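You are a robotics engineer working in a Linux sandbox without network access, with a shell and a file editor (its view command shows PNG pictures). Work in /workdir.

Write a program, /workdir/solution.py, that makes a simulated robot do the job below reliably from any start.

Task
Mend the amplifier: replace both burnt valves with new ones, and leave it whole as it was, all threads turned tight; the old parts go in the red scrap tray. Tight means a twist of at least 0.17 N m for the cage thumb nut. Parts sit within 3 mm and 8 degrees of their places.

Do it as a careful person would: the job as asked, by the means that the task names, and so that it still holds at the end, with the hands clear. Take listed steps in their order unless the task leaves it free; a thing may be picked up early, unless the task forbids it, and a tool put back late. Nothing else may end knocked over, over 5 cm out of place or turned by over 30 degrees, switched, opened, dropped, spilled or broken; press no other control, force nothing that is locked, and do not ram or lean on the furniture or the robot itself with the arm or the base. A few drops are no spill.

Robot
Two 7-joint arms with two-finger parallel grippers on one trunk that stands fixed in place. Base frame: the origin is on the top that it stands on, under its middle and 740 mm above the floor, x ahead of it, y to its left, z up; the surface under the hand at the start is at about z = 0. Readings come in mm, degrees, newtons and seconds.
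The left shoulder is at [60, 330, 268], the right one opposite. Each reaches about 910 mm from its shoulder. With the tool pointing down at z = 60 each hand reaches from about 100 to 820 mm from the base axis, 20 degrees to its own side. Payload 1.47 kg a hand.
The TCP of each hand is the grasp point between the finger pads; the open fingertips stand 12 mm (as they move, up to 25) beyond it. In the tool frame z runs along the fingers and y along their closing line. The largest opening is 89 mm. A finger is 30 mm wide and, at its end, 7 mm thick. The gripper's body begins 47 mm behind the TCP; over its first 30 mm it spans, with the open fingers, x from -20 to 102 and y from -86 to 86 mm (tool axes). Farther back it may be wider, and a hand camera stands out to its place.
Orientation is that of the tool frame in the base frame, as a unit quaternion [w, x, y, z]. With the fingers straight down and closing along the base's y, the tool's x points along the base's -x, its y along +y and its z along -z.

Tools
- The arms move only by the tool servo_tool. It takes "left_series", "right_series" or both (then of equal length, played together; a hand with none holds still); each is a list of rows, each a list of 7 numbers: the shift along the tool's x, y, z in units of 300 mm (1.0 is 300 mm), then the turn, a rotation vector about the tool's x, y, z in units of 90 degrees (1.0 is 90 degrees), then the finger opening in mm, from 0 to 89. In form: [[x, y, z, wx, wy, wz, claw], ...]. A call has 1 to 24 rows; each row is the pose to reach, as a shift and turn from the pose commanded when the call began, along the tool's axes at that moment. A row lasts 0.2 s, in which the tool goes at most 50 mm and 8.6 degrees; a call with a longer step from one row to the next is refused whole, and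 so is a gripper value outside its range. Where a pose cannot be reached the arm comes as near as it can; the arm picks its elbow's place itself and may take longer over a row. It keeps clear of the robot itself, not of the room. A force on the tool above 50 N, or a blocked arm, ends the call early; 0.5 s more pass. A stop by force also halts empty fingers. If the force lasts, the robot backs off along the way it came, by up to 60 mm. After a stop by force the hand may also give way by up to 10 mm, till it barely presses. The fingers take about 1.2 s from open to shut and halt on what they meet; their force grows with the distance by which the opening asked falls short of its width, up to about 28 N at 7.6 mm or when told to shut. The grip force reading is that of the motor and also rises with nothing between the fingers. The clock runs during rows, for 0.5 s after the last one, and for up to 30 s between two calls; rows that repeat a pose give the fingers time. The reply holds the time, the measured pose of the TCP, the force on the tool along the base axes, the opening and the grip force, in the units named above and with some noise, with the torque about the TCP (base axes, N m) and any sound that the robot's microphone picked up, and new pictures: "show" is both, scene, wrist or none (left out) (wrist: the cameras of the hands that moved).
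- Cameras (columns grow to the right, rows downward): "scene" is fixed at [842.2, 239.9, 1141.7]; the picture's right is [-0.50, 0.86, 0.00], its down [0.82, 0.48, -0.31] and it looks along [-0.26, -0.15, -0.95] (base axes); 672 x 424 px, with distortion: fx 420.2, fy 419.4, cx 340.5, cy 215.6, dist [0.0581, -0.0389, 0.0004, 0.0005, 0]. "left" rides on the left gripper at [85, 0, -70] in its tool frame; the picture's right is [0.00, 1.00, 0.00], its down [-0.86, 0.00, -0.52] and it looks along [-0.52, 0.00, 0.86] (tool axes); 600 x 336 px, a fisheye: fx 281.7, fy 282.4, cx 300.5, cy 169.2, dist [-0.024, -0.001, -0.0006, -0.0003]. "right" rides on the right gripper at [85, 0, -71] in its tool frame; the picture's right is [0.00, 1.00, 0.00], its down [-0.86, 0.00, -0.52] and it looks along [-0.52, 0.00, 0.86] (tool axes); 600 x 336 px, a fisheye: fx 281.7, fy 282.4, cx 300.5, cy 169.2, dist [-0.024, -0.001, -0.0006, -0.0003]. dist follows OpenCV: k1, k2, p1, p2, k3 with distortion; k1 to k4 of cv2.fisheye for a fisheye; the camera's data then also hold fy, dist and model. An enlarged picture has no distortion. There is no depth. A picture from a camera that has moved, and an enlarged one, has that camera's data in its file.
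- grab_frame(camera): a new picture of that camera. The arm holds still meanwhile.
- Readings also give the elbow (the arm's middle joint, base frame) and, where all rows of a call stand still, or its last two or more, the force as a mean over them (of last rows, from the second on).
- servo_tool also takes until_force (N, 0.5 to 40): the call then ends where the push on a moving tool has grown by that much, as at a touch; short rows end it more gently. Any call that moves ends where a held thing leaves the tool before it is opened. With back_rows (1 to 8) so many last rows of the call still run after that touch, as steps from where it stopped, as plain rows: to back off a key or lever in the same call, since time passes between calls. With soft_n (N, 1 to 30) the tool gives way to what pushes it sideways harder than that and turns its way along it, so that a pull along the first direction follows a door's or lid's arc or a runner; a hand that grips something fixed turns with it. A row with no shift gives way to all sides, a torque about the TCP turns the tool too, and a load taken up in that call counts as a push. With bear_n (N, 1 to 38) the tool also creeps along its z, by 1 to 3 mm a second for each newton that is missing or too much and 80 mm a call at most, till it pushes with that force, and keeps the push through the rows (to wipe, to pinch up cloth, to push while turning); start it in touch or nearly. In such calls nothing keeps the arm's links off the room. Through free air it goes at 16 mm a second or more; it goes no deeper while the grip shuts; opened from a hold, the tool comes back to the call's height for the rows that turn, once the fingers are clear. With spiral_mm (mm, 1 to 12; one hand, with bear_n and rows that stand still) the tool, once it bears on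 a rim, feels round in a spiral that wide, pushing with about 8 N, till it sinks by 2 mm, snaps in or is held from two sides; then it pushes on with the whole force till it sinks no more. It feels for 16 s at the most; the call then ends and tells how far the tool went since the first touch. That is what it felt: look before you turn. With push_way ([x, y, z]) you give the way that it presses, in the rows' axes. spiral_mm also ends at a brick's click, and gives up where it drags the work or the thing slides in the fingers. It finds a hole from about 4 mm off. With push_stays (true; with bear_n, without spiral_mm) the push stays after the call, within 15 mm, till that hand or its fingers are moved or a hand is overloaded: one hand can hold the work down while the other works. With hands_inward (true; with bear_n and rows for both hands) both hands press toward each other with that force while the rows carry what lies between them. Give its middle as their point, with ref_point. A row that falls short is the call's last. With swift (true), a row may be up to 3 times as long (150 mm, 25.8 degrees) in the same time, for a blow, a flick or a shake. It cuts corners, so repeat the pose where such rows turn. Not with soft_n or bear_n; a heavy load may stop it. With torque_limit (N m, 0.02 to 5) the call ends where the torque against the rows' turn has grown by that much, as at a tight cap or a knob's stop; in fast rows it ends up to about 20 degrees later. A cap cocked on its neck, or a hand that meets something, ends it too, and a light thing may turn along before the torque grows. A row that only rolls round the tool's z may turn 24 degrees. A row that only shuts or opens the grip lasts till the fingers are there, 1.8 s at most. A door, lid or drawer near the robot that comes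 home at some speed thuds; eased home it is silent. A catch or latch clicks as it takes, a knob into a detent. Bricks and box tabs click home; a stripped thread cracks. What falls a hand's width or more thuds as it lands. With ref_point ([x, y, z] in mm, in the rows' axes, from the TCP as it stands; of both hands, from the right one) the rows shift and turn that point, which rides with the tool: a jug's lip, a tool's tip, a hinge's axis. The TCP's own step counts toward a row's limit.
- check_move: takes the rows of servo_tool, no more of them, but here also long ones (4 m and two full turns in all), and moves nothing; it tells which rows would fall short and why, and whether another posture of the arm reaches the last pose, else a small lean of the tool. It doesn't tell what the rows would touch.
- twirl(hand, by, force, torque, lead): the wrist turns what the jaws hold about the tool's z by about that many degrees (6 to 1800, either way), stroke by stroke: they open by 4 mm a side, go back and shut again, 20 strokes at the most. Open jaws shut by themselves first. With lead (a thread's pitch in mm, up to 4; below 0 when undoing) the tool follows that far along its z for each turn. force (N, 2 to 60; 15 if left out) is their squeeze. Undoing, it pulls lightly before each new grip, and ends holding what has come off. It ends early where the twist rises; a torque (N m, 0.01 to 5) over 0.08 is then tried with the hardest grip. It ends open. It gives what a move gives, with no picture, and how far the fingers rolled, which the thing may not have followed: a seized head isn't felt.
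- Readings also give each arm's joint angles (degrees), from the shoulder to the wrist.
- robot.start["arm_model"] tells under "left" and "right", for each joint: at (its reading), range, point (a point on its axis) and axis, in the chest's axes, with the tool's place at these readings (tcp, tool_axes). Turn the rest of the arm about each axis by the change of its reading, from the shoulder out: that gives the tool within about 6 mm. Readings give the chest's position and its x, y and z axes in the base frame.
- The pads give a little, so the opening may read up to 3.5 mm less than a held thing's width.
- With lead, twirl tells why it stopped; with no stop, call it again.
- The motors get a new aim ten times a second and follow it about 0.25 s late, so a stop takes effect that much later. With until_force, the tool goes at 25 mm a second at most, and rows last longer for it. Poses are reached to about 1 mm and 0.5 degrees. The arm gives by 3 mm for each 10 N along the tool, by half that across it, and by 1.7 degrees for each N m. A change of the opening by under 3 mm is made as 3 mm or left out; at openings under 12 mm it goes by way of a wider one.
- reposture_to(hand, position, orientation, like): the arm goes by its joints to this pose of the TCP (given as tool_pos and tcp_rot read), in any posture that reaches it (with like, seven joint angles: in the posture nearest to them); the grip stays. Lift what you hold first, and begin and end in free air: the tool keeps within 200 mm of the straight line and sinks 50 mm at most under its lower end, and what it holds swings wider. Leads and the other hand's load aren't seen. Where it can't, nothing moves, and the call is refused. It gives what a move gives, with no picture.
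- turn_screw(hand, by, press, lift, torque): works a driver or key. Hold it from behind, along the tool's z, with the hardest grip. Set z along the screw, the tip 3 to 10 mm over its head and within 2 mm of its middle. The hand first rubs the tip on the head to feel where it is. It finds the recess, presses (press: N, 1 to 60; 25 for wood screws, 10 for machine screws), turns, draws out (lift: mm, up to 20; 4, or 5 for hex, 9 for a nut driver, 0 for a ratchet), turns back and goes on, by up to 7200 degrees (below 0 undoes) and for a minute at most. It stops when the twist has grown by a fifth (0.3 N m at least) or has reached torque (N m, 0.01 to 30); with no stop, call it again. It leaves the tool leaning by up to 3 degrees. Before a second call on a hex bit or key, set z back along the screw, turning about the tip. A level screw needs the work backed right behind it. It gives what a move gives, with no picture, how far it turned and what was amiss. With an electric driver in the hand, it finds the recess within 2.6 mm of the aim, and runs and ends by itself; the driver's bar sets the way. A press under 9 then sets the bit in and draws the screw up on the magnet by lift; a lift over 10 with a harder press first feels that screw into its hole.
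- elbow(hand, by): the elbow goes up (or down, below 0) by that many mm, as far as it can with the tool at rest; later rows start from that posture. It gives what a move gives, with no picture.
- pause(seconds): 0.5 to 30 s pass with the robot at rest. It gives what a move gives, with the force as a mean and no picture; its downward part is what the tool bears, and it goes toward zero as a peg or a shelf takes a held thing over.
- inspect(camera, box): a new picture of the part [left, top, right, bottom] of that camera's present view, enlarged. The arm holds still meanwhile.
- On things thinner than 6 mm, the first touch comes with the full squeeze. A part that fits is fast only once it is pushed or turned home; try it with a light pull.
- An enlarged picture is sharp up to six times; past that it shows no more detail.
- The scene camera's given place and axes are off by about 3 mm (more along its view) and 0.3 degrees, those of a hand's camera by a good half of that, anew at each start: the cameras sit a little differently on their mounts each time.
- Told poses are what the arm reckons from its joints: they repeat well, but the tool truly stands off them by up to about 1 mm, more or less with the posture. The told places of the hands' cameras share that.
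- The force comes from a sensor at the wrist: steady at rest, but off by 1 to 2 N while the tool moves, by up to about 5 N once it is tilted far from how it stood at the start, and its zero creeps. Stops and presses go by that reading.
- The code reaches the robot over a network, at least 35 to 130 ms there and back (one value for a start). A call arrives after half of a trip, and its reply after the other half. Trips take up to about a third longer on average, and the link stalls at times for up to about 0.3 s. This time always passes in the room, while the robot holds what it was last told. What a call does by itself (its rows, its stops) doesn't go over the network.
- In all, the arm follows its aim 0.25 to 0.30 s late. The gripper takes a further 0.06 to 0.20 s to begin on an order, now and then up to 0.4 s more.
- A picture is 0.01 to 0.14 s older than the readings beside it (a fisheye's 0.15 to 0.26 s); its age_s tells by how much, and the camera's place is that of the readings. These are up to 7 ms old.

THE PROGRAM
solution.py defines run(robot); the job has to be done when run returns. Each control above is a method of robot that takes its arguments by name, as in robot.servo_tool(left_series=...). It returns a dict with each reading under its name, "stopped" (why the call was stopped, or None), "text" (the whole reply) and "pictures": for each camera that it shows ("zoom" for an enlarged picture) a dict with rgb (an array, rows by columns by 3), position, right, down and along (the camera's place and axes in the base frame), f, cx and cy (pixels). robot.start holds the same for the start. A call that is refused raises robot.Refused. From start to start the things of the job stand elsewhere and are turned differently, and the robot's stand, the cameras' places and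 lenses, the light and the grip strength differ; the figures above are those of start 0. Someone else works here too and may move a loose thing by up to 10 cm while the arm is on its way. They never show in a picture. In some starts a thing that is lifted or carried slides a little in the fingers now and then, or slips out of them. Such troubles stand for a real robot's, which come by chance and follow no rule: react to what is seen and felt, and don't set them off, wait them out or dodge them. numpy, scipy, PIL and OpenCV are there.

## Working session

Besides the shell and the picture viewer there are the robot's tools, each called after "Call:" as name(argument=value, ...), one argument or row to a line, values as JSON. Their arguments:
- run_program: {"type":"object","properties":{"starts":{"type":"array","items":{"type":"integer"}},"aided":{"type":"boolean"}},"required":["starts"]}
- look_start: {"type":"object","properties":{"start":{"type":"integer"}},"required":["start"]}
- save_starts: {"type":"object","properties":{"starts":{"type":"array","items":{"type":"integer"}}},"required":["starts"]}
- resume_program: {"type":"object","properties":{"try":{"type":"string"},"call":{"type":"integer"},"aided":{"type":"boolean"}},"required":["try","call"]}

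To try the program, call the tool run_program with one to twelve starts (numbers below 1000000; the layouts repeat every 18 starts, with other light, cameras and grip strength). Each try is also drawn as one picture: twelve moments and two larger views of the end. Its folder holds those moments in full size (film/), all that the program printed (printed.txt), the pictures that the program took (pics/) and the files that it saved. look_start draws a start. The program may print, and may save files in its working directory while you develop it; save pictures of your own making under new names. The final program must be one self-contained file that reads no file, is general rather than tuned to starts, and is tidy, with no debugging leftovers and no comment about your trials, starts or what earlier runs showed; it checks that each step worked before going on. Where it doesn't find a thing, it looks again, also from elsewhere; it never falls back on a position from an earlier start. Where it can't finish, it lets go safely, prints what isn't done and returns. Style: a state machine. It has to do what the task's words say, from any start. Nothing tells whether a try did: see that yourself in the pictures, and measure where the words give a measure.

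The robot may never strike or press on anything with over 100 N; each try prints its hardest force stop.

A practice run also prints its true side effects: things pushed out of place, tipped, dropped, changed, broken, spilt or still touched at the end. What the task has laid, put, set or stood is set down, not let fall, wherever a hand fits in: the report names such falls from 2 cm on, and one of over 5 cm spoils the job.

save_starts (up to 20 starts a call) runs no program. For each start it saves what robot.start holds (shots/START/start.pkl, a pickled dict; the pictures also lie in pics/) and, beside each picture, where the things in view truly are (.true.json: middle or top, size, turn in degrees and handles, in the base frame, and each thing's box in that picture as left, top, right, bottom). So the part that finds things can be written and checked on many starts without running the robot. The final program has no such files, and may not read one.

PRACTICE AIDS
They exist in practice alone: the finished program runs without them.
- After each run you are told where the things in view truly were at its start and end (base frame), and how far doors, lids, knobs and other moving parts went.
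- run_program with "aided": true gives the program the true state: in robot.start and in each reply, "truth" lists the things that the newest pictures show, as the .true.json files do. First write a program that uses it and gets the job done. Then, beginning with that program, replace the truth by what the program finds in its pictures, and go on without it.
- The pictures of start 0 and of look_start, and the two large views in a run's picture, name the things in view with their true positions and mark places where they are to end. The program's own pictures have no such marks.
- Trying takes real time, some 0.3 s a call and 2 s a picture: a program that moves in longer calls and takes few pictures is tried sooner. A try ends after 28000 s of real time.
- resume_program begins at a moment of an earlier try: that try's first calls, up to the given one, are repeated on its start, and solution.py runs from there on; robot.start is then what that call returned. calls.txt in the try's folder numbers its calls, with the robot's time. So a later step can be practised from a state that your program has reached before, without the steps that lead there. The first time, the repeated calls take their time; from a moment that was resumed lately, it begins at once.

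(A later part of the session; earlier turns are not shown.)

```bash
cd /workdir; cat src/h_hand.py
```

```text
# ---------------------------------------------------------------- a hand that knows the room

NUT_GRIP, CAGE_GRIP, VALVE_GRIP = 27.5, 85.0, 32.0
NUT_WIDTH, CAGE_WIDTH, GLASS_WIDTH, PAD_HALF = 24.8, 52.0, 28.8, 15.0
STRIPE_SIDES = (55, -55, 70, -70, 90, -90, 120, -120)
LOW_FLIGHT, ROLL, WIDE_GAPE, NARROW_GAPE = 110.0, 21.0, 46.0, 39.0


def from_above(pose, height, side):
    """The tool on a part's axis at that height, its camera turned by side from the part's x."""
    return pose * Pose(EZ * height, pointing_down(side))


def by_the_edge(pose, reach):
    """The tool over a nut, with the pads reaching only so far past its middle along its x."""
    return from_above(pose.moved(pose.R[:, 0] * (reach - PAD_HALF)), NUT_GRIP, 180)


def rolled_for(hold):
    """The turn about a held valve's axis that brings the hand to the side of its x."""
    return flat_pose(0, 0, -heading(hold.R.T @ vec(0.3, 0, -1)))


class Hand(Arm):
    """An arm that finds its way round the things, looks at them, takes them and lets them go."""

    def __init__(self, link, side, room):
        super().__init__(link, side)
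        self.room, self.other, self.calibrations = room, None, 0
        self.home = Pose((420, 380 if side == "left" else -380, 360), pointing_down(0))

    # ---- finding ways

    def outward(self, point):
        return heading(point - self.chain.shoulder)

    def span(self, point):
        return norm((point - self.chain.shoulder)[:2])

    def easiest(self, point, sides):
        """The camera's headings, those first that leave the wrist most room."""
        return sorted(sides, key=lambda side: abs(wrap(side - self.outward(point))))

    def skin(self, claw):
        if self.load:
            return np.vstack([gripper_points(self.load.width), self.load.points(self.load.hold)])
        return gripper_points(claw)

    def load_boxes(self):
        return [self.load.box(self.pose * self.load.hold)] if self.load else []

    def reaches(self, *poses):
        """Whether the tool gets from its home through these poses with the wrist off its stop."""
        start, joints, tall = self.aim, self.joints, self.room.boxes_above(LOW_FLIGHT - 5)
        for pose in (self.home, *poses):
            course = self.course(pose, start, joints, tall)
            if course is None or abs(course[1][6]) > self.chain.high[6] - 12:
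                return False
            start, joints = pose, course[1]
        return True

    def is_clear(self, poses, skin):
        """Whether a way keeps off the things, the other arm and whatever else lies on the table."""
        poses = [a.toward(b, share) for a, b in zip(poses, poses[1:]) for share in (0, 0.33, 0.67)] + poses[-1:]
        world = np.array([pose(skin) for pose in poses])
        other = self.other.shape() + self.other.load_boxes()
        gaps = np.minimum(self.room.clearance(poses, skin), distance_to(other, world).min(1))
        heights = world[..., 2].min(1)
        gap, height = 22.0, LOW_FLIGHT
        for end in (0, -1):
            away = np.linalg.norm((world - world[end])[..., :2], axis=-1).max(1)
            gap = np.minimum(gap, gaps[end] - 2 + 0.2 * away)
            height = np.minimum(height, heights[end] - 10 + np.maximum(0, away - 60))
        return bool(np.all((gaps >= gap) & (heights >= height)))

    def way_to(self, goal, skin):
        """The poses on a clear way to the goal, straight or over the things; or None."""
        tall = self.room.boxes_above(LOW_FLIGHT - 5)
        for height in (0, 150, 200, 250, 300, 370):
            raised = [pose.moved(EZ * (height - pose.p[2])) for pose in (self.aim, goal) if pose.p[2] < height - 10]
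            if height and not raised:
                continue
            poses, joints = [self.aim], self.joints
            for station in raised + [goal]:
                course = self.course(station, poses[-1], joints, tall)
                if course is None:
                    break
                poses, joints = poses + course[0] + course[0][-1:], course[1]
            else:
                if self.is_clear(poses, skin):
                    return poses
        return None

    # ---- moving

    def try_flight(self, goal, claw=None):
        """Goes to the goal through free air, slowly where it sinks low. Tells whether there was a way."""
        claw = self.claw if claw is None or self.load else claw
        if max(self.aim.gap(goal)) < 0.5 and claw == self.claw:
            return True
        skin = self.skin(max(claw, self.claw))
        poses = self.way_to(goal, skin)
        if poses is None:
            return False
        rows = []
        for a, b in zip(poses, poses[1:] + poses[-1:]):
            sinks = b.p[2] < a.p[2] - 5 and b(skin)[:, 2].min() < LOW_FLIGHT - 10
            rows += self.line(a, b, claw, 16 if sinks else 50, 25)
        self.check_free(self.play(rows, swift=True))
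        if max(self.pose.gap(goal)) > 3:
            self.aim = self.pose
            self.move(goal, rest=1)
        return max(self.pose.gap(goal)) < 4

    def fly(self, goal, claw=None):
        if not (self.try_flight(goal, claw) or self.try_flight(self.home, claw) and self.try_flight(goal, claw)):
            raise Setback(f"the {self.side} hand finds no way to {goal.p.round()}")

    def raise_elbow(self):
        """Raises the elbow if it has sunk to one side."""
        if abs(self.joints[2]) > 35:
            self.link.call("elbow", hand=self.side, by=200)
            self.aim = self.pose

    def go_home(self):
        if max(self.aim.gap(self.home)) > 3:
            self.fly(self.home, 89)
            self.raise_elbow()

    def check_free(self, stopped):
        """Makes sure that a move has met nothing."""
        self.check_load()
        if not stopped and norm(self.force) > 15:
            self.go(self.pose)
            stopped = "it presses on something"
        if stopped:
            raise Setback(f"the {self.side} hand was stopped: {stopped}")

    def move(self, *poses, **options):
        """A straight move that is to meet nothing."""
        self.check_free(self.go(*poses, **options))

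    def feel(self, goal, force, step=5.0):
        """A slow straight move. Tells whether it met something."""
        stopped = self.go(goal, step=step, until_force=force)
        self.check_load()
        return bool(stopped)

    def grope(self, force, spiral):
        """Feels round with the load for a way in, and comes back to the middle if there is none."""
        start, way = self.aim, [float(v) for v in self.aim.R.T @ -EZ]
        stopped = self.play([(start, self.claw)] * 2, bear_n=force, push_way=way, spiral_mm=spiral)
        self.check_load()
        if not stopped:
            self.move(start.moved(EZ * (self.aim.p - start.p)[2]), step=3)

    def push_down(self, limit, lowest):
        """Pushes down in short steps to a snap, that force or that height, trimming out the arm's sideways give."""
        line, snaps = self.pose, self.link.snaps
        for _ in range(14):
            here, force = self.pose, self.force
            if self.link.snaps > snaps or force[2] > limit or here.p[2] < lowest:
                break
            trim = (line.p - here.p + 0.15 * force) * (1, 1, 0)
            if self.go(Pose(self.aim.p + trim - 3.5 * EZ, line.R @ here.R.T @ self.aim.R), rest=1):
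                break
        self.go(Pose((*line.p[:2], self.pose.p[2]), line.R), step=5)
        self.check_load()

    def line_up(self, goal):
        """Goes to the goal exactly."""
        self.move(goal, step=25)
        self.settle(goal)

    def wind_up(self, direction):
        """Rolls the wrist to the end from which it can turn furthest that way, and returns how far that is."""
        back, forth = self.roll_room()
        self.play(self.rolls(self.aim, (back + 6) if direction > 0 else (forth - 6), self.claw))
        return direction * (forth - back - 12)

    def draw_back(self, distance):
        """Backs off along the tool's axis, or straight up where that way is barred."""
        back = self.aim.advanced(-distance)
        if not self.course(back, self.aim, self.joints, []) or self.feel(back, 20 if self.load else 6, 10):
            self.feel(self.aim.moved(EZ * distance), 20, 10)

    def withdraw(self):
        """Draws back from whatever the fingers are close to."""
        self.grip(self.claw if self.load else max(self.claw, min(89, self.opening + 8)), rest=1)
        near = self.room.amplifier and self.room.clearance([self.aim], self.skin(self.claw))[0] < 25
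        if near or norm(self.aim.p - self.other.aim.p) < 200:
            self.draw_back(60)
        self.check_load()

    # ---- looking

    def try_look(self, point, radius, distance, side=None, slant=18.0):
        """A close-up of the point from about that side, with the tool leaning outward if it is far; or None."""
        outward = self.outward(point)
        side = outward if side is None else side
        for further, swing, lean in itertools.product((0, 70), (0, 35, -35, 70, -70), (0, 15, 30)):
            axes = turn(level(outward - 90), lean) @ pointing_down(side + swing)
            goal = self.camera.vantage(point, axes, distance + further, slant)
            if self.room.clearance([goal], self.skin(89))[0] > 12 and self.try_flight(goal, 89):
                view = self.camera.close_up(point, radius)
                view.screens += self.load_boxes() + self.other.load_boxes()
                return view
        return None

    def look(self, point, radius, distance, side=None, slant=18.0):
        view = self.try_look(point, radius, distance, side, slant)
        if view is None:
            raise Setback(f"the {self.side} camera gets no view of {point.round()}")
        return view

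    def look_round(self, point, radius, distance, swings=(70, -70)):
        """Close-ups from those of several sides that the hand gets to."""
        views = [self.try_look(point, radius, distance, self.outward(point) + swing, 16) for swing in swings]
        return [view for view in views if view]

    def calibrate(self, outline, pose, height, radius, distance):
        """Finds how far the camera sits off its told place, and returns the views that this took."""
        point, side = pose(EZ * height), self.outward(pose.p) + (0, 40, -40)[self.calibrations % 3]
        self.calibrations += 1
        views = [self.look(point, radius, distance, side + swing, slant) for swing, slant in ((-90, 32), (90, 32), (90, 6))]
        error = mount_error(views, outline, pose, height)
        if error is None:
            raise Setback(f"the {self.side} camera's views do not agree")
        self.camera.error = error
        return [view.placed(view.pose.moved(view.tool.R @ error)) for view in views]

    def sight(self, part, pose, slack):
        """The part's pose as the camera sees it from here, or None if it is not about there."""
        outline, middle, radius = LOOKS[part.kind]
        view = self.camera.close_up(pose(EZ * middle), radius + 4)
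        screens = self.room.boxes(part) if part.kind == "valve" else ()
        fit = fit_outline([view], outline, pose, slack, screens)
        return fit.pose if fit.support > 0.45 else None

    def see_loose(self, part, near, swings=(70, -70)):
        """The pose of a part that lies about at that place of a floor, from close views; or None."""
        room = self.room
        outline, middle, radius = LOOKS[part.kind]
        views = self.look_round(near(EZ * max(middle, 18)), radius + 47, 230, swings)
        if not views:
            return None
        if part.kind != "valve":
            fit = fit_outline(views, outline, near, [8, 8, 0, 0, 0, 6 if part is room.cage else 0])
            return fit.pose if fit.support > 0.55 else None
        floor, screens = near.p[2], room.boxes(part)
        base = Plan(views, near.p, 40, 2.0, room.part_boxes(part)).locate(base_pattern(floor), [0])[0][1].p + EZ * floor
        pose = fit_loose_valve(views, base, screens)
        if pose is None and norm(base - near.p) > 10:
            pose = fit_loose_valve(views, near.p, screens)
        if pose is None or looks_burnt(views, pose) != (part in room.burnt):
            return None
        if abs(pose.R[2, 2]) > 0.15:
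            return pose
        return flat_pose(*pose(EZ * VALVE_BASE)[:2], heading(pose.R[:, 2])) * resting_valve(-2, floor)

    def see_seated(self, part, seat):
        """The pose of a part that sits on that seat or a little above it, from close views; or None."""
        outline, middle, radius = LOOKS[part.kind]
        views, tilt = self.look_round(seat(EZ * (middle + 5)), radius + 15, 200), 4 * (part.kind == "valve")
        if not views:
            return None
        screens = self.room.boxes_above(seat.p[2] + 15, part) if part.kind == "valve" else ()
        fit = fit_outline(views, outline, seat.moved(EZ * 5), [2, 2, 7, tilt, tilt, 0], screens)
        return fit.pose if fit.support > 0.45 else None

    def circle(self, pose, screens, slack):
        """Looks at a valve from over its top at three rolls; returns its pose, x toward its stripe, or None."""
        back, forth = self.roll_room()
        way, views = math.copysign(120, back + forth), []
        for roll in ((back + forth) / 2 - way, way, way):
            rows = self.rolls(self.aim, roll, self.claw)
            self.play(rows + rows[-1:] * 2)
            views.append(self.camera.close_up(pose.p, 52))
        fit = fit_outline(views, valve_outline, pose, slack, screens)
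        pose, clarity = stripe_turned(views, fit.pose, screens)
        return pose if fit.support > 0.4 and clarity > 0.12 else None

    def see_load(self):
        """Measures how the load sits between the fingers, which keep it in their middle plane."""
        part = self.load
        outline, middle, radius = LOOKS[part.kind]
        pivot = part.hold(EZ * middle) * (1, 0, 1)
        axes = axes_from(part.hold.R[:, 2] * (1, 0, 1), part.hold.R[:, 0] * (1, part.kind != "cage", 1))
        held = Pose(pivot, axes).advanced(-middle)
        view = self.camera.close_up(self.pose(pivot), radius)
        view.screens = self.finger_boxes()
        merits = {}
        for shift, tilt in ((2, 3), (6, 12), (12, 25)):
            if max(merits, default=0) < 0.58:
                fit = fit_outline([view], outline, view.tool * held, [shift, 1.5, shift, 0, tilt, 0],
                                  frame=view.tool * Pose(pivot, np.eye(3)))
                merits[fit.support - norm(fit.pose(EZ * middle) - view.tool(pivot)) / 150] = fit.pose
        self.check_load()
        if max(merits) < 0.42:
            raise Setback(f"the {part.name} is not seen as it should sit in the {self.side} hand")
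        part.hold = view.tool.inverse() * merits[max(merits)]

    # ---- choosing grips and places

    def top_grip(self, valve, pose):
        """A grip on a valve's top, and the socket that the hand can plug it into with that grip, if there is one."""
        room, skin = self.room, gripper_points(GLASS_WIDTH + 12)
        sockets = sorted(room.free_seats(valve), key=lambda socket: -self.span((room.amplifier * socket).p))
        for lean, side, socket in itertools.product((0, 14), STRIPE_SIDES, sockets):
            grip = Pose(EZ * VALVE_GRIP, pointing_down(side, lean))
            seated = room.amplifier * socket * grip
            if (room.clearance([seated, pose * grip], skin, valve).min() > 3
                    and self.reaches(seated.moved(EZ * 125), seated) and self.reaches(pose * grip)):
                return pose * grip, socket
        for side in self.easiest(pose.p, pose.yaw + np.arange(0, 360, 30)):
            tool = from_above(pose, VALVE_GRIP, side - pose.yaw)
            if room.clearance([tool], skin, valve)[0] > 3 and self.reaches(tool):
                return tool, None
        raise Setback(f"the {self.side} hand has no grip on the {valve.name}")

    def lying_grip(self, valve, pose, uses, gape):
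        """The best grip of one of these uses on a valve that lies or leans: (tool, width, gape), or None."""
        grips = [grip for grip in valve_grips(pose) if grip[1] in uses]
        if not grips or self.span(pose.p) > 780:
            return None
        gaps = np.min([self.room.clearance([grip[2].advanced(-back) for grip in grips], gripper_points(gape), valve)
                       for back in (0, 12, 50)], 0)
        ranks = sorted((grip[0] - min(gap, 4) / 2, k) for k, (grip, gap) in enumerate(zip(grips, gaps))
                       if gap >= 1.5 + min(valve.misses, 2))
        for _, k in ranks[:60]:
            if self.reaches(grips[k][2].advanced(-60), grips[k][2]):
                return (*grips[k][2:], gape)
        return None

    def rolling_stroke(self, valve, uses):
        """How shut fingertips on top of a valve roll it toward where it can be taken so: (tool, way), or None."""
        pose, room, skin = valve.pose, self.room, gripper_points(12)
        if abs(pose.R[2, 2]) > 0.15 or self.span(pose.p) > 780:
            return None
        for distance, sign in itertools.product((15, 30, 45), (1, -1)):
            way = sign * unit(np.cross(EZ, pose.R[:, 2]))
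            track = np.array([pose(EZ * z) + way * gone for z in (-30, -10, 10, 35) for gone in (10, distance)])
            if (distance_to(room.boxes(valve), track).min() < 13
                    or not self.lying_grip(valve, pose.moved(way * distance), uses, WIDE_GAPE)):
                continue
            sides = self.easiest(pose.p, (heading(way), heading(-way)))
            for side, lean, (along, radius) in itertools.product(sides, (0, 10), ((11, 14.4), (VALVE_BASE, 16))):
                touch = pose(EZ * along) + EZ * radius - way * ROLL / 2
                tool = Pose(touch, pointing_down(side, lean)).advanced(-fingertip(12))
                ends = [tool, tool.moved(way * 2 * ROLL)]
                if room.clearance(ends, skin, valve).min() > 5 and self.reaches(tool.moved(EZ * 40), *ends):
                    return tool, way
        return None

    def parkings(self, part, hold, reserved=()):
        """Poses on bare table for a nut or the cage that the hand reaches with that hold, the best first."""
        room, options = self.room, []
        (length, _), (width, _), _ = EXTENTS[part.kind]
        cells = room.floor_cells[::2, ::2].reshape(-1, 3)
        floor_room = room.floor_room(reserved)
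        cells = cells[floor_room(cells) > width + 10]
        costs = [norm(cell - room.amplifier.p) / 100 + max(0, 280 - norm(cell - room.block.p)) / 30
                 + max(0, self.span(cell) - 600) / 30 for cell in cells]
        for yaw in range(0, 360, 15):
            spine = np.outer(np.linspace(-1, 1, 7) * (length - 0.6 * width), level(yaw))
            spares = floor_room(cells[:, None] + spine).min(1) - width
            side = yaw + hold.inverse().yaw
            options += [(cost - min(spare, 40) / 8 + abs(wrap(side - self.outward(cell))) / 120, *cell[:2], yaw)
                        for cell, cost, spare in zip(cells, costs, spares) if spare > 10]
        skin = gripper_points(2 * width + 24)
        for _, x, y, yaw in sorted(options):
            tool = flat_pose(x, y, yaw) * hold.inverse()
            if (room.clearance([tool.moved(EZ * 15), tool.moved(EZ * 60)], skin).min() > 14
                    and self.reaches(tool.moved(EZ * 90), tool)):
                yield flat_pose(x, y, yaw)

    # ---- taking and letting go

    def check_load(self):
        part = self.load
        if part and self.opening < part.width - 6:
            part.state, part.pose, self.load = "missing", self.pose * part.hold, None
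            raise Setback(f"the {part.name} has slipped out of the {self.side} hand")

    def close_on(self, part, tool, width):
        """Comes in along the tool's axis and shuts on the part."""
        depth, gape = (tool.p - self.aim.p) @ tool.R[:, 2], self.claw
        self.line_up(tool.advanced(-depth))
        before = self.aim
        if self.feel(before.advanced(depth), 5):
            short = (tool.p - self.pose.p) @ tool.R[:, 2]
            if short > 2.5:
                self.go(before)
                raise Setback(f"the {self.side} fingers met something {short:.0f} mm short of the {part.name}")
        self.settle(tool)
        found = self.grip(max(12, width - 14) if width > 20 else 0)
        if abs(found - width) > 3.5:
            self.grip(gape)
            self.go(before)
            raise Setback(f"the {self.side} fingers shut to {found:.0f} mm on the {part.name}")

    def carry(self, part, pose):
        """Notes that the part between the fingers, which has that pose, now goes with the hand."""
        if part.state == "loose":
            self.room.vacate(part, pose)
        part.state, part.rise, part.width, part.hold = "held", 0.0, self.opening, self.pose.inverse() * pose
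        self.load, part.rolls = part, 0

    def take(self, part, pose, tool, width):
        self.close_on(part, tool, width)
        self.carry(part, pose)

    def take_over(self, part, pose, tool, width):
        """Takes the other hand's load; that hand opens and draws back."""
        giver = self.other
        self.take(part, pose, tool, width)
        giver.load = None
        giver.grip(giver.opening + 23)
        giver.move(giver.aim.advanced(-65), step=25)
        self.check_load()

    def draw_out(self, distance, step):
        """Lifts the load slowly out of its seat, and leaves it there if it does not come."""
        start = self.aim
        stopped = self.go(start.moved(EZ * distance), step=step)
        self.check_load()
        if stopped or self.force[2] < -7:
            name = self.load.name
            self.feel(start, 8)
            self.let_go("missing", 60, 12)
            raise Setback(f"the {name} does not come out")

    def let_go(self, state, back, gape=14):
        """Opens and draws back along the tool's axis."""
        part, self.load = self.load, None
        part.state, part.pose = state, self.pose * part.hold
        self.grip(part.width + gape)
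        self.draw_back(back)

    def set_down(self, tool, state):
        """Lowers the load until it rests, with the tool about there, and lets go."""
        self.fly(tool.moved(EZ * 30))
        self.move(tool.moved(EZ * 16), step=8)
        touched = self.feel(tool.moved(-EZ * 12), 2.5)
        if not touched or self.pose.p[2] > tool.p[2] + 12:
            self.move(tool.moved(EZ * 30))
            raise Setback(f"the {self.load.name} does not come to rest where it should")
        self.let_go(state, 45)

    def lay_down(self, options, floor, state, suits=lambda x, y, yaw: True):
        """Lays the held valve on a floor, at the best suitable (cost, x, y, heading of its top) that the hand reaches."""
        valve, room = self.load, self.room
        rolled, skin = rolled_for(valve.hold), gripper_points(valve.width + 14)
        slopes = (28, 36, 45) if abs(valve.hold.R[2, 2]) > 0.8 else (-2, 15, 28)
        options = sorted((cost + slope / 10, x, y, yaw, slope) for cost, x, y, yaw in options for slope in slopes)
        for _, x, y, yaw, slope in options[:3000]:
            tool = flat_pose(x, y, yaw) * resting_valve(slope, floor) * rolled * valve.hold.inverse()
            way = [tool.moved(EZ * 3), tool.moved(EZ * 30), *(tool.advanced(-back) for back in (15, 30, 45))]
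            if (room.clearance(way, skin).min() > 4 and room.clearance(way, skin[skin[:, 2] < -60]).min() > 12
                    and self.reaches(tool.moved(EZ * 100), tool, tool.advanced(-45)) and suits(x, y, yaw)
                    and self.try_flight(tool.moved(EZ * 30))):
                self.set_down(tool, state)
                valve.pose = flat_pose(x, y, yaw) * resting_valve(-2, floor)
                return
        raise Setback(f"there is no place to lay the {valve.name}")

    def lower_onto(self, seat, early, force=3):
        """Lowers the load along the seat's axis; tells how far above the seat it meets that force."""
        tool = seat * self.load.hold.inverse()
        self.line_up(tool.moved(EZ * (early + 5)))
        self.feel(self.aim.moved(-EZ * (early + 9)), force, 2.5)
        return self.height_over(seat)

    def height_over(self, seat):
        return (self.pose * self.load.hold).p[2] - seat.p[2]
```

```bash
cd /workdir; cat src/a_geom.py src/b_arm.py src/dev.py; cat src/e10.py src/e18.py; cat ts.sh tt.sh
```

```text
"""Mends the amplifier: takes off the thumb nuts and the cage, scraps the two burnt valves, plugs in the new ones
with their stripes to the arrows, and puts the cage back under tight nuts.

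Lengths are in mm, angles in degrees, forces in N. Things are found roughly by their colours and then exactly by
fitting their outlines to pictures. The state machine is the class Job, at the end."""

import collections
import copy
import functools
import itertools
import math

import cv2
import numpy as np
from scipy import ndimage, spatial
from scipy.spatial.transform import Rotation

EX, EY, EZ = np.eye(3)
DOWN = np.diag([-1.0, 1.0, -1.0])
HANDS = ("left", "right")


# ---------------------------------------------------------------- geometry

def vec(*values):
    return np.array(values, float)


def norm(v):
    return float(np.linalg.norm(v))


def unit(v):
    return np.asarray(v, float) / max(norm(v), 1e-12)


def wrap(degrees, period=360.0):
    return (degrees + period / 2) % period - period / 2


def turn(axis, degrees):
    return Rotation.from_rotvec(unit(axis) * math.radians(degrees)).as_matrix()


def rotvec(R):
    return Rotation.from_matrix(R).as_rotvec(degrees=True)


def from_rotvec(w):
    return Rotation.from_rotvec(w, degrees=True).as_matrix()


def heading(v):
    return math.degrees(math.atan2(v[1], v[0]))


def level(degrees):
    return vec(math.cos(math.radians(degrees)), math.sin(math.radians(degrees)), 0)


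def angle_between(a, b):
    return math.degrees(math.acos(np.clip(unit(a) @ unit(b), -1, 1)))


def axes_from(z, x):
    """The frame with this z whose x lies as near to the given x as it can."""
    z = unit(z)
    x = unit(x - (x @ z) * z)
    return np.column_stack([x, np.cross(z, x), z])


def pointing_down(camera_side, lean=0.0):
    """Tool axes with the camera at that heading; a lean swings the fingers toward the camera's side."""
    return axes_from(-EZ, level(camera_side)) @ turn(EY, lean)


class Pose:
    """A rigid placement: a frame's origin p and axes R."""

    def __init__(self, p, R):
        self.p, self.R = np.array(p, float), np.array(R, float)

    def __mul__(self, other):
        return Pose(self.p + self.R @ other.p, self.R @ other.R)

    def __call__(self, points):
        return np.asarray(points, float) @ self.R.T + self.p

    def inverse(self):
        return Pose(-self.R.T @ self.p, self.R.T)

    def moved(self, shift):
        return Pose(self.p + shift, self.R)

    def advanced(self, distance):
        return self.moved(self.R[:, 2] * distance)

    def toward(self, other, share):
        w = rotvec(self.R.T @ other.R)
        return Pose(self.p + share * (other.p - self.p), self.R @ from_rotvec(share * w))

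    def gap(self, other):
        return norm(other.p - self.p), norm(rotvec(self.R.T @ other.R))

    @property
    def yaw(self):
        return heading(self.R[:, 0])


def flat_pose(x, y, yaw, z=0.0):
    return Pose([x, y, z], turn(EZ, yaw))


# A box is a (pose, low corner, high corner).

def box(pose, xs, ys, zs):
    return pose, vec(min(xs), min(ys), min(zs)), vec(max(xs), max(ys), max(zs))


def rod(a, b, radius):
    way = b - a
    return box(Pose(a, axes_from(way, np.cross(way, EZ + 0.01 * EX))), (-radius, radius), (-radius, radius),
               (-radius / 2, norm(way) + radius / 2))


def hidden_by(boxes, eye, points):
    """Which points lie behind one of the boxes, seen from the eye."""
    hidden = np.zeros(points.shape[:-1], bool)
    for pose, low, high in boxes:
        inverse = pose.inverse()
        start = inverse(eye)
        way = inverse(points) - start
        way[np.abs(way) < 1e-9] = 1e-9
        a, b = (low - start) / way, (high - start) / way
        enter, leave = np.minimum(a, b).max(-1), np.maximum(a, b).min(-1)
        hidden |= (enter < leave) & (enter < 1) & (leave > 0)
    return hidden


def distance_to(boxes, points):
    """How far each point is from the nearest box; negative inside one."""
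    nearest = np.full(points.shape[:-1], np.inf)
    for pose, low, high in boxes:
        beyond = np.abs(pose.inverse()(points) - (low + high) / 2) - (high - low) / 2
        nearest = np.minimum(nearest, np.linalg.norm(np.maximum(beyond, 0), axis=-1) + np.minimum(beyond.max(-1), 0))
    return nearest


# ---------------------------------------------------------------- arms

class Setback(Exception):
    """A step did not work."""


class Kinematics:
    """One arm's joint chain, from the model that the robot gives at the start."""

    def __init__(self, model, chest):
        self.rest = np.array(model["at"], float)
        self.low, self.high = np.array(model["range"], float).T
        self.points = chest(model["point"])
        self.axes = np.array([unit(chest.R @ a) for a in model["axis"]])
        u, _, vt = np.linalg.svd(chest.R @ np.array(model["tool_axes"]).T)
        self.tool = Pose(chest(model["tcp"]), u @ vt)
        self.shoulder = self.points[0]

    def forward(self, joints):
        """The tool's pose, and each joint's point and axis."""
        turns = Rotation.from_rotvec(self.axes * np.radians(joints - self.rest)[:, None]).as_matrix()
        p, R = np.zeros(3), np.eye(3)
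        points, axes = np.empty((7, 3)), np.empty((7, 3))
        for i in range(7):
            points[i], axes[i] = p + R @ self.points[i], R @ self.axes[i]
            R = R @ turns[i]
            p = points[i] - R @ self.points[i]
        return Pose(p, R) * self.tool, points, axes

    def solve(self, pose, seed, margin=4.0):
        """Joint angles near the seed, the elbow a little higher, that reach the pose; or None.

        The last joint is left free."""
        joints = np.array(seed, float)
        low, high = np.r_[self.low[:6] + margin, -720], np.r_[self.high[:6] - margin, 720]
        joints[2] -= 0.1 * wrap(joints[2], 180)
        for _ in range(40):
            tool, points, axes = self.forward(joints)
            error = np.r_[(pose.p - tool.p) / 300, np.radians(rotvec(pose.R @ tool.R.T))]
            if norm(error) < 3e-3:
                return joints
            J = np.vstack([np.cross(axes, tool.p - points).T / 300, axes.T])
            error *= min(1.0, 0.4 / norm(error))
            for _ in range(2):
                step = J.T @ np.linalg.solve(J @ J.T + (1e-4 + 0.02 * norm(error)) * np.eye(6), error)
                J = J * (np.where(step > 0, high - joints, joints - low) > 0.01)
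            joints = np.clip(joints + np.degrees(step), low, high)
        return None


def fingertip(opening):
    """How far the fingertips stand beyond the TCP."""
    return math.sqrt(55 ** 2 - (opening / 2 - 9) ** 2) - 29.3


def gripper_points(opening):
    """Points on the skin of the gripper and its camera, in the tool frame."""
    pad, tip = opening / 2, fingertip(opening)
    finger = [(pad, tip), (pad + 3.5, tip), (pad, tip - 10), (pad, tip - 25)]
    finger += [(pad + 7 + 0.4 * back, tip - back) for back in (0, 2.5, 5, 8, 11, 15, 20, 28, 38, 50, 61)]
    points = [(x, side * y, z) for y, z in finger for side in (-1, 1) for x in (-15, -7.5, 0, 7.5, 15)]
    points += [(x, y * (pad + 41), -47) for x in (-20, -7, 7, 20) for y in np.linspace(-1, 1, 11)]
    points += [(38 * math.cos(a), (58 if z > -160 else 40) * math.sin(a), z) for a in np.arange(12) * math.pi / 6
               for z in (-78, -96, -114, -132, -150, -175, -200, -230, -260, -290)]
    connector = [(-58, y, z) for y in (-22, 0, 22) for z in (-78, -93, -108, -123)]
    camera = [(x, y, -47) for x in np.linspace(32, 102, 7) for y in (-26, -13, 0, 13, 26)]
    camera += [(113, y, z) for y in (-20, 0, 20) for z in (-70, -100)]
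    return np.array(points + connector + camera)


class Arm:
    """One hand: its readings, the pose it was last told, and its moves."""

    def __init__(self, link, side):
        self.link, self.side = link, side
        start = link.latest
        chest = Pose(start["chest position"], np.array(start["chest axes"]).T)
        self.chain = Kinematics(start["arm_model"][side], chest)
        self.aim = self.pose
        self.claw = min(89.0, self.opening)
        self.camera = self.load = None

    def reading(self, name):
        return np.array(self.link.latest[f"{self.side}_{name}"], float)

    @property
    def pose(self):
        w, x, y, z = self.reading("tcp_rot")
        return Pose(self.reading("tool_pos"), Rotation.from_quat([x, y, z, w]).as_matrix())

    @property
    def joints(self):
        return self.reading("joint angles")

    @property
    def force(self):
        return self.reading("wrist_force")

    @property
    def torque(self):
        return self.reading("wrist_torque")

    @property
    def opening(self):
        return float(self.reading("opening"))

    def finger_boxes(self):
        tool, pad, tip = self.pose, self.opening / 2, fingertip(self.opening)
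        return [item for side in (-1, 1) for item in (
            box(tool, (-16, 16), (side * (pad - 0.5), side * (pad + 10)), (tip - 40, tip + 1)),
            box(tool, (-18, 18), (side * (pad + 2), side * (pad + 38)), (-60, tip - 30)))]

    def shape(self, with_camera=True):
        """Boxes round the arm as it stands."""
        tool, points = self.pose, self.chain.forward(self.joints)[1]
        boxes = [rod(points[a], points[b], radius) for a, b, radius in ((0, 2, 68), (3, 4, 85), (4, 6, 56))]
        boxes += [rod(points[0] * (1, 1, 0), points[0], 65), box(tool, (-54, 38), (-60, 60), (-150, -55))]
        return boxes + self.finger_boxes() + ([box(tool, (30, 104), (-30, 30), (-120, -47))] if with_camera else [])

    def play(self, steps, **options):
        """Runs (pose, opening) rows. Returns why the call was stopped, or None."""
        for first in range(0, len(steps), 24):
            part, rows, roll = steps[first:first + 24], [], np.zeros(3)
            for pose, claw in part:
                shift = self.aim.inverse() * pose
                w = rotvec(shift.R)
                if norm(w) > 1e-6 and norm(w - roll) > 180:
                    w = w - 360 * unit(w)
                roll = w
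                rows.append([*map(float, shift.p / 300), *map(float, w / 90), float(claw)])
            stopped = self.link.call("servo_tool", **{f"{self.side}_series": rows}, **options)["stopped"]
            way = [self.aim] + [pose for pose, _ in part]
            self.aim, self.claw = part[-1]
            distance, angle = self.aim.gap(self.pose)
            if stopped and "row's line" in stopped:
                self.aim = self.nearest_on(way)
            elif stopped or "bear_n" in options or (distance > 15 or angle > 5) and norm(self.force) < 10:
                self.aim = self.pose
            if stopped:
                return stopped
        return None

    def nearest_on(self, way):
        """The pose on a chain of rows that is nearest to the measured one."""
        here = self.pose
        poses = [a.toward(b, share) for a, b in zip(way, way[1:]) for share in np.linspace(0, 1, 41)]
        return min(poses, key=lambda pose: math.hypot(*pose.gap(here)))

    def line(self, start, end, claw, step=45.0, twist=8.0):
        distance, angle = start.gap(end)
        count = max(1, math.ceil(distance / step), math.ceil(angle / twist))
        return [(start.toward(end, k / count), claw) for k in range(1, count + 1)]

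    def go(self, *poses, claw=None, step=45.0, twist=8.0, rest=0, **options):
        """Moves through the poses on straight lines."""
        claw = self.claw if claw is None else claw
        steps, start = [], self.aim
        for pose in poses:
            steps += self.line(start, pose, claw, step, twist)
            start = pose
        return self.play(steps + steps[-1:] * rest, **options)

    def forearm_gap(self, joints, boxes):
        """How near the middle line of forearm and wrist comes to these boxes."""
        points = self.chain.forward(joints)[1]
        return distance_to(boxes, np.linspace(points[3], points[4], 8)).min()

    def column_gap(self, pose):
        """How near the gripper and its camera come to the axis of the arm's own column."""
        corners = pose([(102, 0, -70), (0, 60, -100), (0, -60, -100), (-54, 0, -100)])
        return np.linalg.norm((corners - self.chain.shoulder)[:, :2], axis=1).min()

    def course(self, goal, start, joints, boxes):
        """The poses on a straight way to the goal and the joint angles at its end, or None.

        It rolls the way round that keeps the wrist off its stop, never lets the wrist straighten out, keeps the
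        forearm off the boxes and the gripper off the column."""
        swing = unit(np.cross(start.R[:, 2], goal.R[:, 2])) * angle_between(start.R[:, 2], goal.R[:, 2])
        roll = rotvec((from_rotvec(swing) @ start.R).T @ goal.R)[2]

        def way(twist):
            count = max(1, math.ceil(norm(goal.p - start.p) / 45), math.ceil(abs(twist) / 20 + norm(swing) / 10))
            return [Pose(start.p + s * (goal.p - start.p), from_rotvec(s * swing) @ start.R @ turn(EZ, s * twist))
                    for s in np.arange(1, count + 1) / count]

        least_bend, least_gap = min(18.0, joints[5]), min(95.0, self.forearm_gap(joints, boxes) - 3)
        for pose in way(roll)[-1::-2][::-1]:
            joints = self.chain.solve(pose, joints)
            if joints is None or joints[5] < least_bend or self.forearm_gap(joints, boxes) < least_gap:
                return None
        tool, _, axes = self.chain.forward(joints)
        roll += (wrap(joints[6]) - joints[6]) * np.sign(axes[6] @ tool.R[:, 2])
        joints[6] = wrap(joints[6])
        poses = way(roll)
        if abs(joints[6]) > self.chain.high[6] or min(map(self.column_gap, poses)) < min(110, self.column_gap(start) - 3):
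            return None
        return poses, joints

    def settle(self, goal):
        """Trims the aim if the tool has come to rest beside the goal."""
        here = self.pose
        miss = goal.p - here.p
        if norm(np.cross(miss, goal.R[:, 2])) > 1.0 or here.gap(goal)[1] > 0.7:
            self.go(Pose(self.aim.p + 0.7 * miss, goal.R @ here.R.T @ self.aim.R))

    def grip(self, claw, rest=0):
        self.play([(self.aim, claw)] * (1 + rest))
        return self.opening

    def rolls(self, start, degrees, claw, advance=0.0, twist=23.5):
        count = max(1, math.ceil(abs(degrees) / twist))
        return [(start * Pose(EZ * advance * k / count, turn(EZ, degrees * k / count)), claw)
                for k in range(1, count + 1)]

    def roll_room(self):
        """How far the wrist can roll about the tool's z: (back, forth), the first one negative."""
        tool, _, axes = self.chain.forward(self.joints)
        ends = np.sign(axes[6] @ tool.R[:, 2]) * (vec(self.chain.low[6], self.chain.high[6]) - self.joints[6])
        return ends.min(), ends.max()


class Link:
    """The robot's controls, with the newest readings and the number of snaps heard."""

    def __init__(self, robot):
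        self.robot, self.latest, self.snaps = robot, dict(robot.start), 0

    def call(self, control, **arguments):
        reply = getattr(self.robot, control)(**arguments)
        self.latest.update(reply)
        self.snaps += any("heard" in line and "snap" in line for line in reply["text"].splitlines())
        return reply




# ---- development only
import time, pickle, os, json, sys, glob, io, traceback
_call = Link.call
def note(*a):
    with open('trace.txt', 'a') as f: print(*a, file=f)
def _traced(self, control, **k):
    t = time.time()
    r = _call(self, control, **k)
    self.n = getattr(self, 'n', 0) + 1
    hs = [h for h in HANDS if h + '_series' in k or k.get('hand') == h]
    s = f"#{self.n} t={self.latest['time_s']:.1f} ({time.time()-t:.0f}r) {control[:5]}"
    for h in hs:
        L = self.latest
        s += f" {h[0]}[{len(k.get(h+'_series',[]))}] {L[h+'_tool_pos']} F{L[h+'_wrist_force']} T{L[h+'_wrist_torque']} op {L[h+'_opening']}/{L[h+'_grip_force']} j{[round(L[h+'_joint angles'][i]) for i in (0,1,2,6)]}".replace(', ', ',')
    s += ''.join(f' {a}={b}' for a, b in k.items() if a in ('until_force', 'bear_n', 'spiral_mm', 'torque_limit'))
    ex = [l[:260] for l in r['text'].split('\n') if l and not l.startswith(('left_', 'right_', 'chest', 'time_s', 'left joints', 'right joints', 'truth'))]
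    if control in ('inspect', 'grab_frame'):
        key = 'zoom' if control == 'inspect' else k['camera']
        s += ' ' + k['camera']; ex = []
        pickle.dump({'pic': r['pictures'][key], 'camera': k['camera'], 'error': {h: a.camera.error for h, a in JOB[0].scene.arms.items()},
                     'state': {a: b for a, b in self.latest.items() if a not in ('pictures', 'arm_model')}}, open(f'p{self.n:03d}.pkl', 'wb'))
    note(s, *[e.replace('the force on the tool changed by as much as was asked; the commanded pose now lies on the row\'s line, as far along as the tool got', 'FORCE') for e in ex])
    return r
Link.call = _traced
JOB = []
def P(p): return f"{p.p.round(1).tolist()} yaw {p.yaw:.1f} z{p.R[:,2].round(3).tolist()}".replace(', ', ',')
_fit = fit_outline
def fit_outline(views, outline, pose, slack, *a, **k):
    f = _fit(views, outline, pose, slack, *a, **k)
    who = sys._getframe(1).f_code.co_name
    if who not in ('fit_loose_valve', '<genexpr>'):
        note(f"     fit {who} {outline.__name__} sup {f.support:.2f} seen {f.seen:.2f} moved {(f.pose.p-pose.p).round(1).tolist()} {pose.gap(f.pose)[1]:.1f}deg -> {P(f.pose)}")
    return f
def _logged(name, show):
    inner = globals()[name]
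    def outer(*a, **k):
        r = inner(*a, **k); note('     ', name, show(r)); return r
    globals()[name] = outer
_logged('mount_error', lambda r: None if r is None else r.round(2))
_logged('stripe_turned', lambda r: f"{P(r[0])} clarity {r[1]:.2f}")
_logged('fit_loose_valve', lambda r: '0.00 None' if r is None else f"1.00 {P(r)}")
_logged('looks_burnt', str)
_likely = Room.likely_places
def _likely2(self, *a):
    r = _likely(self, *a); note('      likely', a[0], [p.p.round().astype(int).tolist() for p in r[:8]]); return r
Room.likely_places = _likely2
class _Pick(pickle.Pickler):
    def persistent_id(self, o): return 'robot' if o is JOB[0].link.robot else None
    def reducer_override(self, o):
        if isinstance(o, type) and o.__name__ in ('Job', 'Link', 'Room', 'Hand', 'Part', 'Pose', 'Camera', 'View', 'Kinematics'):
            return eval, (f"__import__('builtins').LIB['{o.__name__}']",)
        return NotImplemented
def load_job(path, robot):
    import builtins; builtins.LIB = globals()
    class U(pickle.Unpickler):
        def persistent_load(self, i): return robot
    return U(open(path, 'rb')).load()
_step = Job.step
def _stepped(self, state):
    JOB[:] = [self]
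    if state not in ('choose', 'use_load'):
        n = getattr(self.link, 'n', 0)
        for v in [self.scene.lens, self.left.camera.lens, self.right.camera.lens]: v.blurred = {}
        _Pick(open(f'ck_{n:03d}_{state}.pkl', 'wb')).dump((self, state))
        note(f'== {state} (call {n}) real {time.time()-T0:.0f}s', [p.state for p in self.room.parts])
        tr = [(t['name'][:9], t.get('centre'), t['yaw'], t.get('tilt')) for t in self.link.latest.get('truth', []) if t['name'] in ('new valve', 'cage thumb nut', 'valve cage', 'burnt valve', 'valve block')]
        if tr: note('     truth', str(tr).replace('.0', '').replace(', ', ','))
    if state in STOP_AT and getattr(self.link, 'n', 0) > N0[0]: print('stopping at', state); return None
    k = sum(self.setbacks.values())
    nxt = _step(self, state)
    if sum(self.setbacks.values()) > k:
        note('!! SETBACK', state)
        if sum(self.setbacks.values()) - N0[1] >= MAX_SETBACKS: return None
    return nxt
Job.step = _stepped
T0 = time.time(); STOP_AT = (); RESUME = None; MAX_SETBACKS = 1; N0 = [0, 0]
_run = run
def run(robot):
    if not RESUME:
        pickle.dump(dict(robot.start), open('start.pkl', 'wb'))
        job, state = Job(robot), 'survey'
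        while state:
            state = job.step(state); state = globals().get('HOOK', lambda j, s: s)(job, state)
        return
    job, state = load_job(glob.glob('/workdir/runs/' + RESUME + '*')[0], robot)
    job.link.snaps = 0; job.link.latest.update(robot.start); N0[:] = job.link.n, sum(job.setbacks.values()); JOB[:] = [job]
    state = globals().get('FIX', lambda j, s: s)(job, state)
    while state:
        state = job.step(state); state = globals().get('HOOK', lambda j, s: s)(job, state)
MAX_SETBACKS = 7
RESUME='025_start98/ck_059_undo_nut'; MAX_SETBACKS=2
def FIX(job, state):
    room = job.room
    for h in job.hands: h.calibrations = 0
    for v in room.new + [room.cage]: v.state = 'mended'
    for v, s in zip(room.new, room.sockets): v.seat = s
    for v in room.burnt: v.state = 'lost'
    room.nuts[1].state = 'mended'
    job.measured = False
    return 'choose'
#!/bin/bash
# ts.sh run [pattern] : states and fits of a trace
cat runs/$1*/printed.txt; grep -v "^#\|truth" runs/$1*/trace.txt | grep "${2:-.}" | cut -c1-170 | sed "s/'fitted'/F/g; s/'missing'/?/g; s/'loose'/L/g; s/'scrapped'/S/g; s/'mended'/M/g"
#!/bin/bash
# tt.sh run from to : calls of a trace
awk -v a=$2 -v b=$3 '/^#/{n=substr($1,2)+0} n>=a&&n<=b' runs/$1*/trace.txt | grep -v "truth" | sed "s/ servo / /; s/'fitted'/F/g; s/'missing'/?/g; s/'loose'/L/g; s/'scrapped'/S/g; s/'mended'/M/g; s/stopped in row/STOP/; s/(left hand)//; s/(right hand)//" | cut -c1-${4:-330}
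```

```bash
cd /workdir; ls runs; ./tt.sh 028 128 170 330
```

```text
002_start12
003_start6
005_start11
005_start6
006_start11
007_start11
008_start17
009_start17
010_start17
011_start22
011_start30
012_start38
012_start42
012_start43
012_start46
012_start49
012_start50
012_start52
012_start53
013_start3
014_start17
015_start71
016_start67
016_start70
017_start0
017_start53
018_start85
019_start85
020_start85
021_start85
022_start60
022_start89
023_start60
024_start11
025_start106
025_start90
025_start92
025_start98
026_start98
027_start17
028_start98
#128 t=235.8 (9r) l[16] [457.3,164.2,173.0] F[-0.1,0.0,-0.5] T[-0.01,-0.02,0.0] op 32.5/0.0 j[-97,7,121,149]
#129 t=237.2 (4r) l[1] [457.2,164.1,173.2] F[-0.1,-0.4,0.5] T[0.02,0.0,0.01] op 24.8/28.1 j[-97,7,121,149]
#130 t=240.9 (13r) l[15] [457.3,164.1,172.2] F[-0.8,-0.2,0.1] T[0.02,0.03,-0.02] op 24.8/28.2 j[-61,61,103,-152] torque_limit=0.13
#131 t=245.1 (9r) l[16] [456.9,164.4,171.8] F[0.0,0.0,0.1] T[0.0,0.01,0.0] op 32.8/0.0 j[-97,7,121,149]
#132 t=246.5 (5r) l[1] [456.9,164.5,172.9] F[0.8,0.6,0.2] T[0.01,0.0,0.0] op 23.2/27.4 j[-97,7,121,149]
#133 t=250.1 (18r) l[15] [456.7,164.5,171.8] F[-0.1,0.1,0.1] T[0.13,0.01,-0.02] op 23.2/27.7 j[-61,60,103,-152] torque_limit=0.13
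#134 t=254.3 (8r) l[16] [456.9,164.5,171.6] F[-0.1,0.4,0.0] T[-0.05,-0.01,0.0] op 32.5/0.0 j[-95,7,119,149]
#135 t=255.5 (3r) l[1] [456.9,164.5,171.6] F[0.0,0.1,0.1] T[-0.02,-0.01,0.01] op 24.8/27.9 j[-95,8,119,149]
#136 t=259.1 (14r) l[15] [456.8,164.2,170.8] F[0.1,0.4,0.0] T[0.08,-0.02,0.0] op 24.8/27.4 j[-61,60,103,-152] torque_limit=0.13
#137 t=263.1 (9r) l[16] [457.1,165.0,170.7] F[0.1,0.2,-0.2] T[-0.01,0.01,0.01] op 32.8/0.1 j[-95,7,119,149]
#138 t=264.3 (4r) l[1] [456.9,164.2,170.7] F[0.1,0.4,0.2] T[-0.02,0.0,0.01] op 23.2/28.2 j[-95,7,119,149]
#139 t=266.5 (11r) l[15] [456.6,164.4,170.3] F[-2.5,0.9,0.9] T[0.15,-0.05,-0.18] op 23.2/27.4 j[-75,19,102,7] torque_limit=0.13 STOP 9 : the torque grew by the amount asked; the commanded pose is now the measured one
#140 t=269.6 (8r) l[8] [457.0,163.8,169.5] F[0.1,-0.1,-0.2] T[0.02,0.02,0.01] op 32.5/0.0 j[-96,7,120,149]
#141 t=270.8 (4r) l[1] [457.3,164.0,169.6] F[-1.3,-0.8,0.3] T[0.0,-0.05,-0.08] op 24.8/27.9 j[-96,7,120,149]
#142 t=272.5 (8r) l[24] [457.2,164.6,169.6] F[-0.7,0.6,-0.1] T[0.06,-0.02,-0.12] op 23.2/28.0 j[-95,7,118,124] torque_limit=0.24 STOP 6 : the torque grew by the amount asked; the commanded pose is now the measured one
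#143 t=274.0 (4r) l[3] [457.2,164.2,169.7] F[0.0,0.0,-0.1] T[0.0,0.0,0.0] op 32.5/0.0 j[-96,7,119,149]
#144 t=275.4 (5r) l[1] [457.3,164.2,169.7] F[0.4,0.0,0.0] T[0.03,-0.05,0.18] op 24.8/28.3 j[-96,7,119,149]
#145 t=277.5 (8r) l[24] [457.3,163.6,169.8] F[0.9,-1.9,-0.1] T[0.01,-0.05,-0.08] op 23.2/27.9 j[-94,7,117,124] torque_limit=0.24 STOP 6 : the torque grew by the amount asked; the commanded pose is now the measured one
#146 t=279.1 (4r) l[3] [456.6,164.5,169.6] F[-0.1,0.0,-0.2] T[-0.01,-0.01,0.01] op 32.5/0.0 j[-95,7,119,149]
#147 t=280.5 (4r) l[1] [456.9,164.8,170.3] F[1.0,1.0,0.2] T[-0.02,0.01,-0.11] op 24.8/27.8 j[-95,8,119,149]
#148 t=282.2 (7r) l[24] [457.2,164.6,170.1] F[0.7,-1.1,0.2] T[0.0,-0.01,0.05] op 23.2/27.3 j[-93,8,117,122] torque_limit=0.24 STOP 6 : the torque grew by the amount asked; the commanded pose is now the measured one
#149 t=284.6 (4r) l[3] [457.2,165.0,169.8] F[0.1,0.1,-0.1] T[-0.02,0.01,0.0] op 32.5/0.1 j[-95,7,118,149]
#150 t=286.0 (5r) l[1] [456.9,164.8,169.8] F[-1.4,-0.6,0.5] T[0.0,-0.01,-0.08] op 24.8/27.1 j[-95,8,118,149]
#151 t=287.8 (6r) l[24] [457.1,165.7,169.8] F[-0.8,0.3,0.1] T[-0.02,0.01,0.05] op 23.6/28.0 j[-92,8,116,122] torque_limit=0.24 STOP 6 : the torque grew by the amount asked; the commanded pose is now the measured one
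#152 t=290.0 (5r) l[3] [455.9,163.7,169.7] F[0.0,0.0,-0.1] T[0.0,0.01,0.0] op 32.5/0.1 j[-94,7,118,149]
#153 t=291.2 (4r) l[1] [457.4,163.4,171.0] F[2.7,-0.4,0.9] T[0.01,-0.04,-0.11] op 24.8/27.6 j[-94,7,118,149]
#154 t=293.0 (7r) l[24] [456.9,163.2,170.6] F[2.1,-1.9,-0.1] T[-0.04,-0.09,0.0] op 23.6/27.8 j[-92,8,116,122] torque_limit=0.24 STOP 7 : the torque grew by the amount asked; the commanded pose is now the measured one
#155 t=294.4 (4r) l[3] [457.0,165.7,170.3] F[0.1,-0.2,0.1] T[0.03,0.02,0.01] op 32.5/0.2 j[-94,8,118,149]
#156 t=295.6 (4r) l[1] [456.3,165.3,170.3] F[-2.6,-1.0,0.5] T[0.0,0.01,-0.1] op 24.8/28.2 j[-94,8,118,149]
#157 t=297.4 (7r) l[24] [457.2,165.2,170.1] F[0.9,-1.4,0.0] T[0.07,-0.04,0.04] op 23.2/28.0 j[-92,8,116,122] torque_limit=0.24 STOP 6 : the torque grew by the amount asked; the commanded pose is now the measured one
#158 t=299.0 (4r) l[3] [456.4,164.5,170.0] F[0.0,-0.1,0.0] T[0.02,-0.01,0.0] op 32.5/0.0 j[-94,8,118,150]
#159 t=300.2 (4r) l[1] [456.7,164.8,169.9] F[1.7,0.5,0.0] T[0.09,-0.1,0.18] op 24.8/28.1 j[-94,8,118,150]
#160 t=301.1 (4r) l[24] [456.9,164.6,169.8] F[1.0,-0.4,0.1] T[0.04,-0.04,-0.21] op 24.8/27.9 j[-93,8,117,148] torque_limit=0.24 STOP 2 : the torque grew by the amount asked; the commanded pose is now the measured one
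#161 t=302.1 (3r) l[1] [456.8,164.6,169.7] F[0.0,-0.2,0.0] T[0.02,0.0,0.01] op 32.8/0.2 j[-93,8,117,148]
#162 t=303.1 (2r) l[2] [456.6,165.5,215.5] F[0.1,-0.2,0.1] T[0.02,0.02,0.0] op 32.8/0.0 j[-94,14,120,152]
== check_seat (call 162) real 521s [M, M, M, 'lost', 'lost', M, M]
#163 t=303.1 (1r) inspe left
     fit sight nut_outline sup 0.83 seen 1.00 moved [-0.9, 1.2, 1.0] 0.0deg -> [455.8,165.0,143.5] yaw 89.3 z[0.0,-0.0,1.0]
== finish (call 163) real 522s [M, M, M, 'lost', 'lost', M, M]
#164 t=305.5 (4r) l[8] [418.6,380.1,360.2] F[0.0,-0.2,0.0] T[0.03,0.0,0.0] op 88.8/0.2 j[-96,59,130,37]
== report (call 164) real 527s [M, M, M, 'lost', 'lost', M, M]
```

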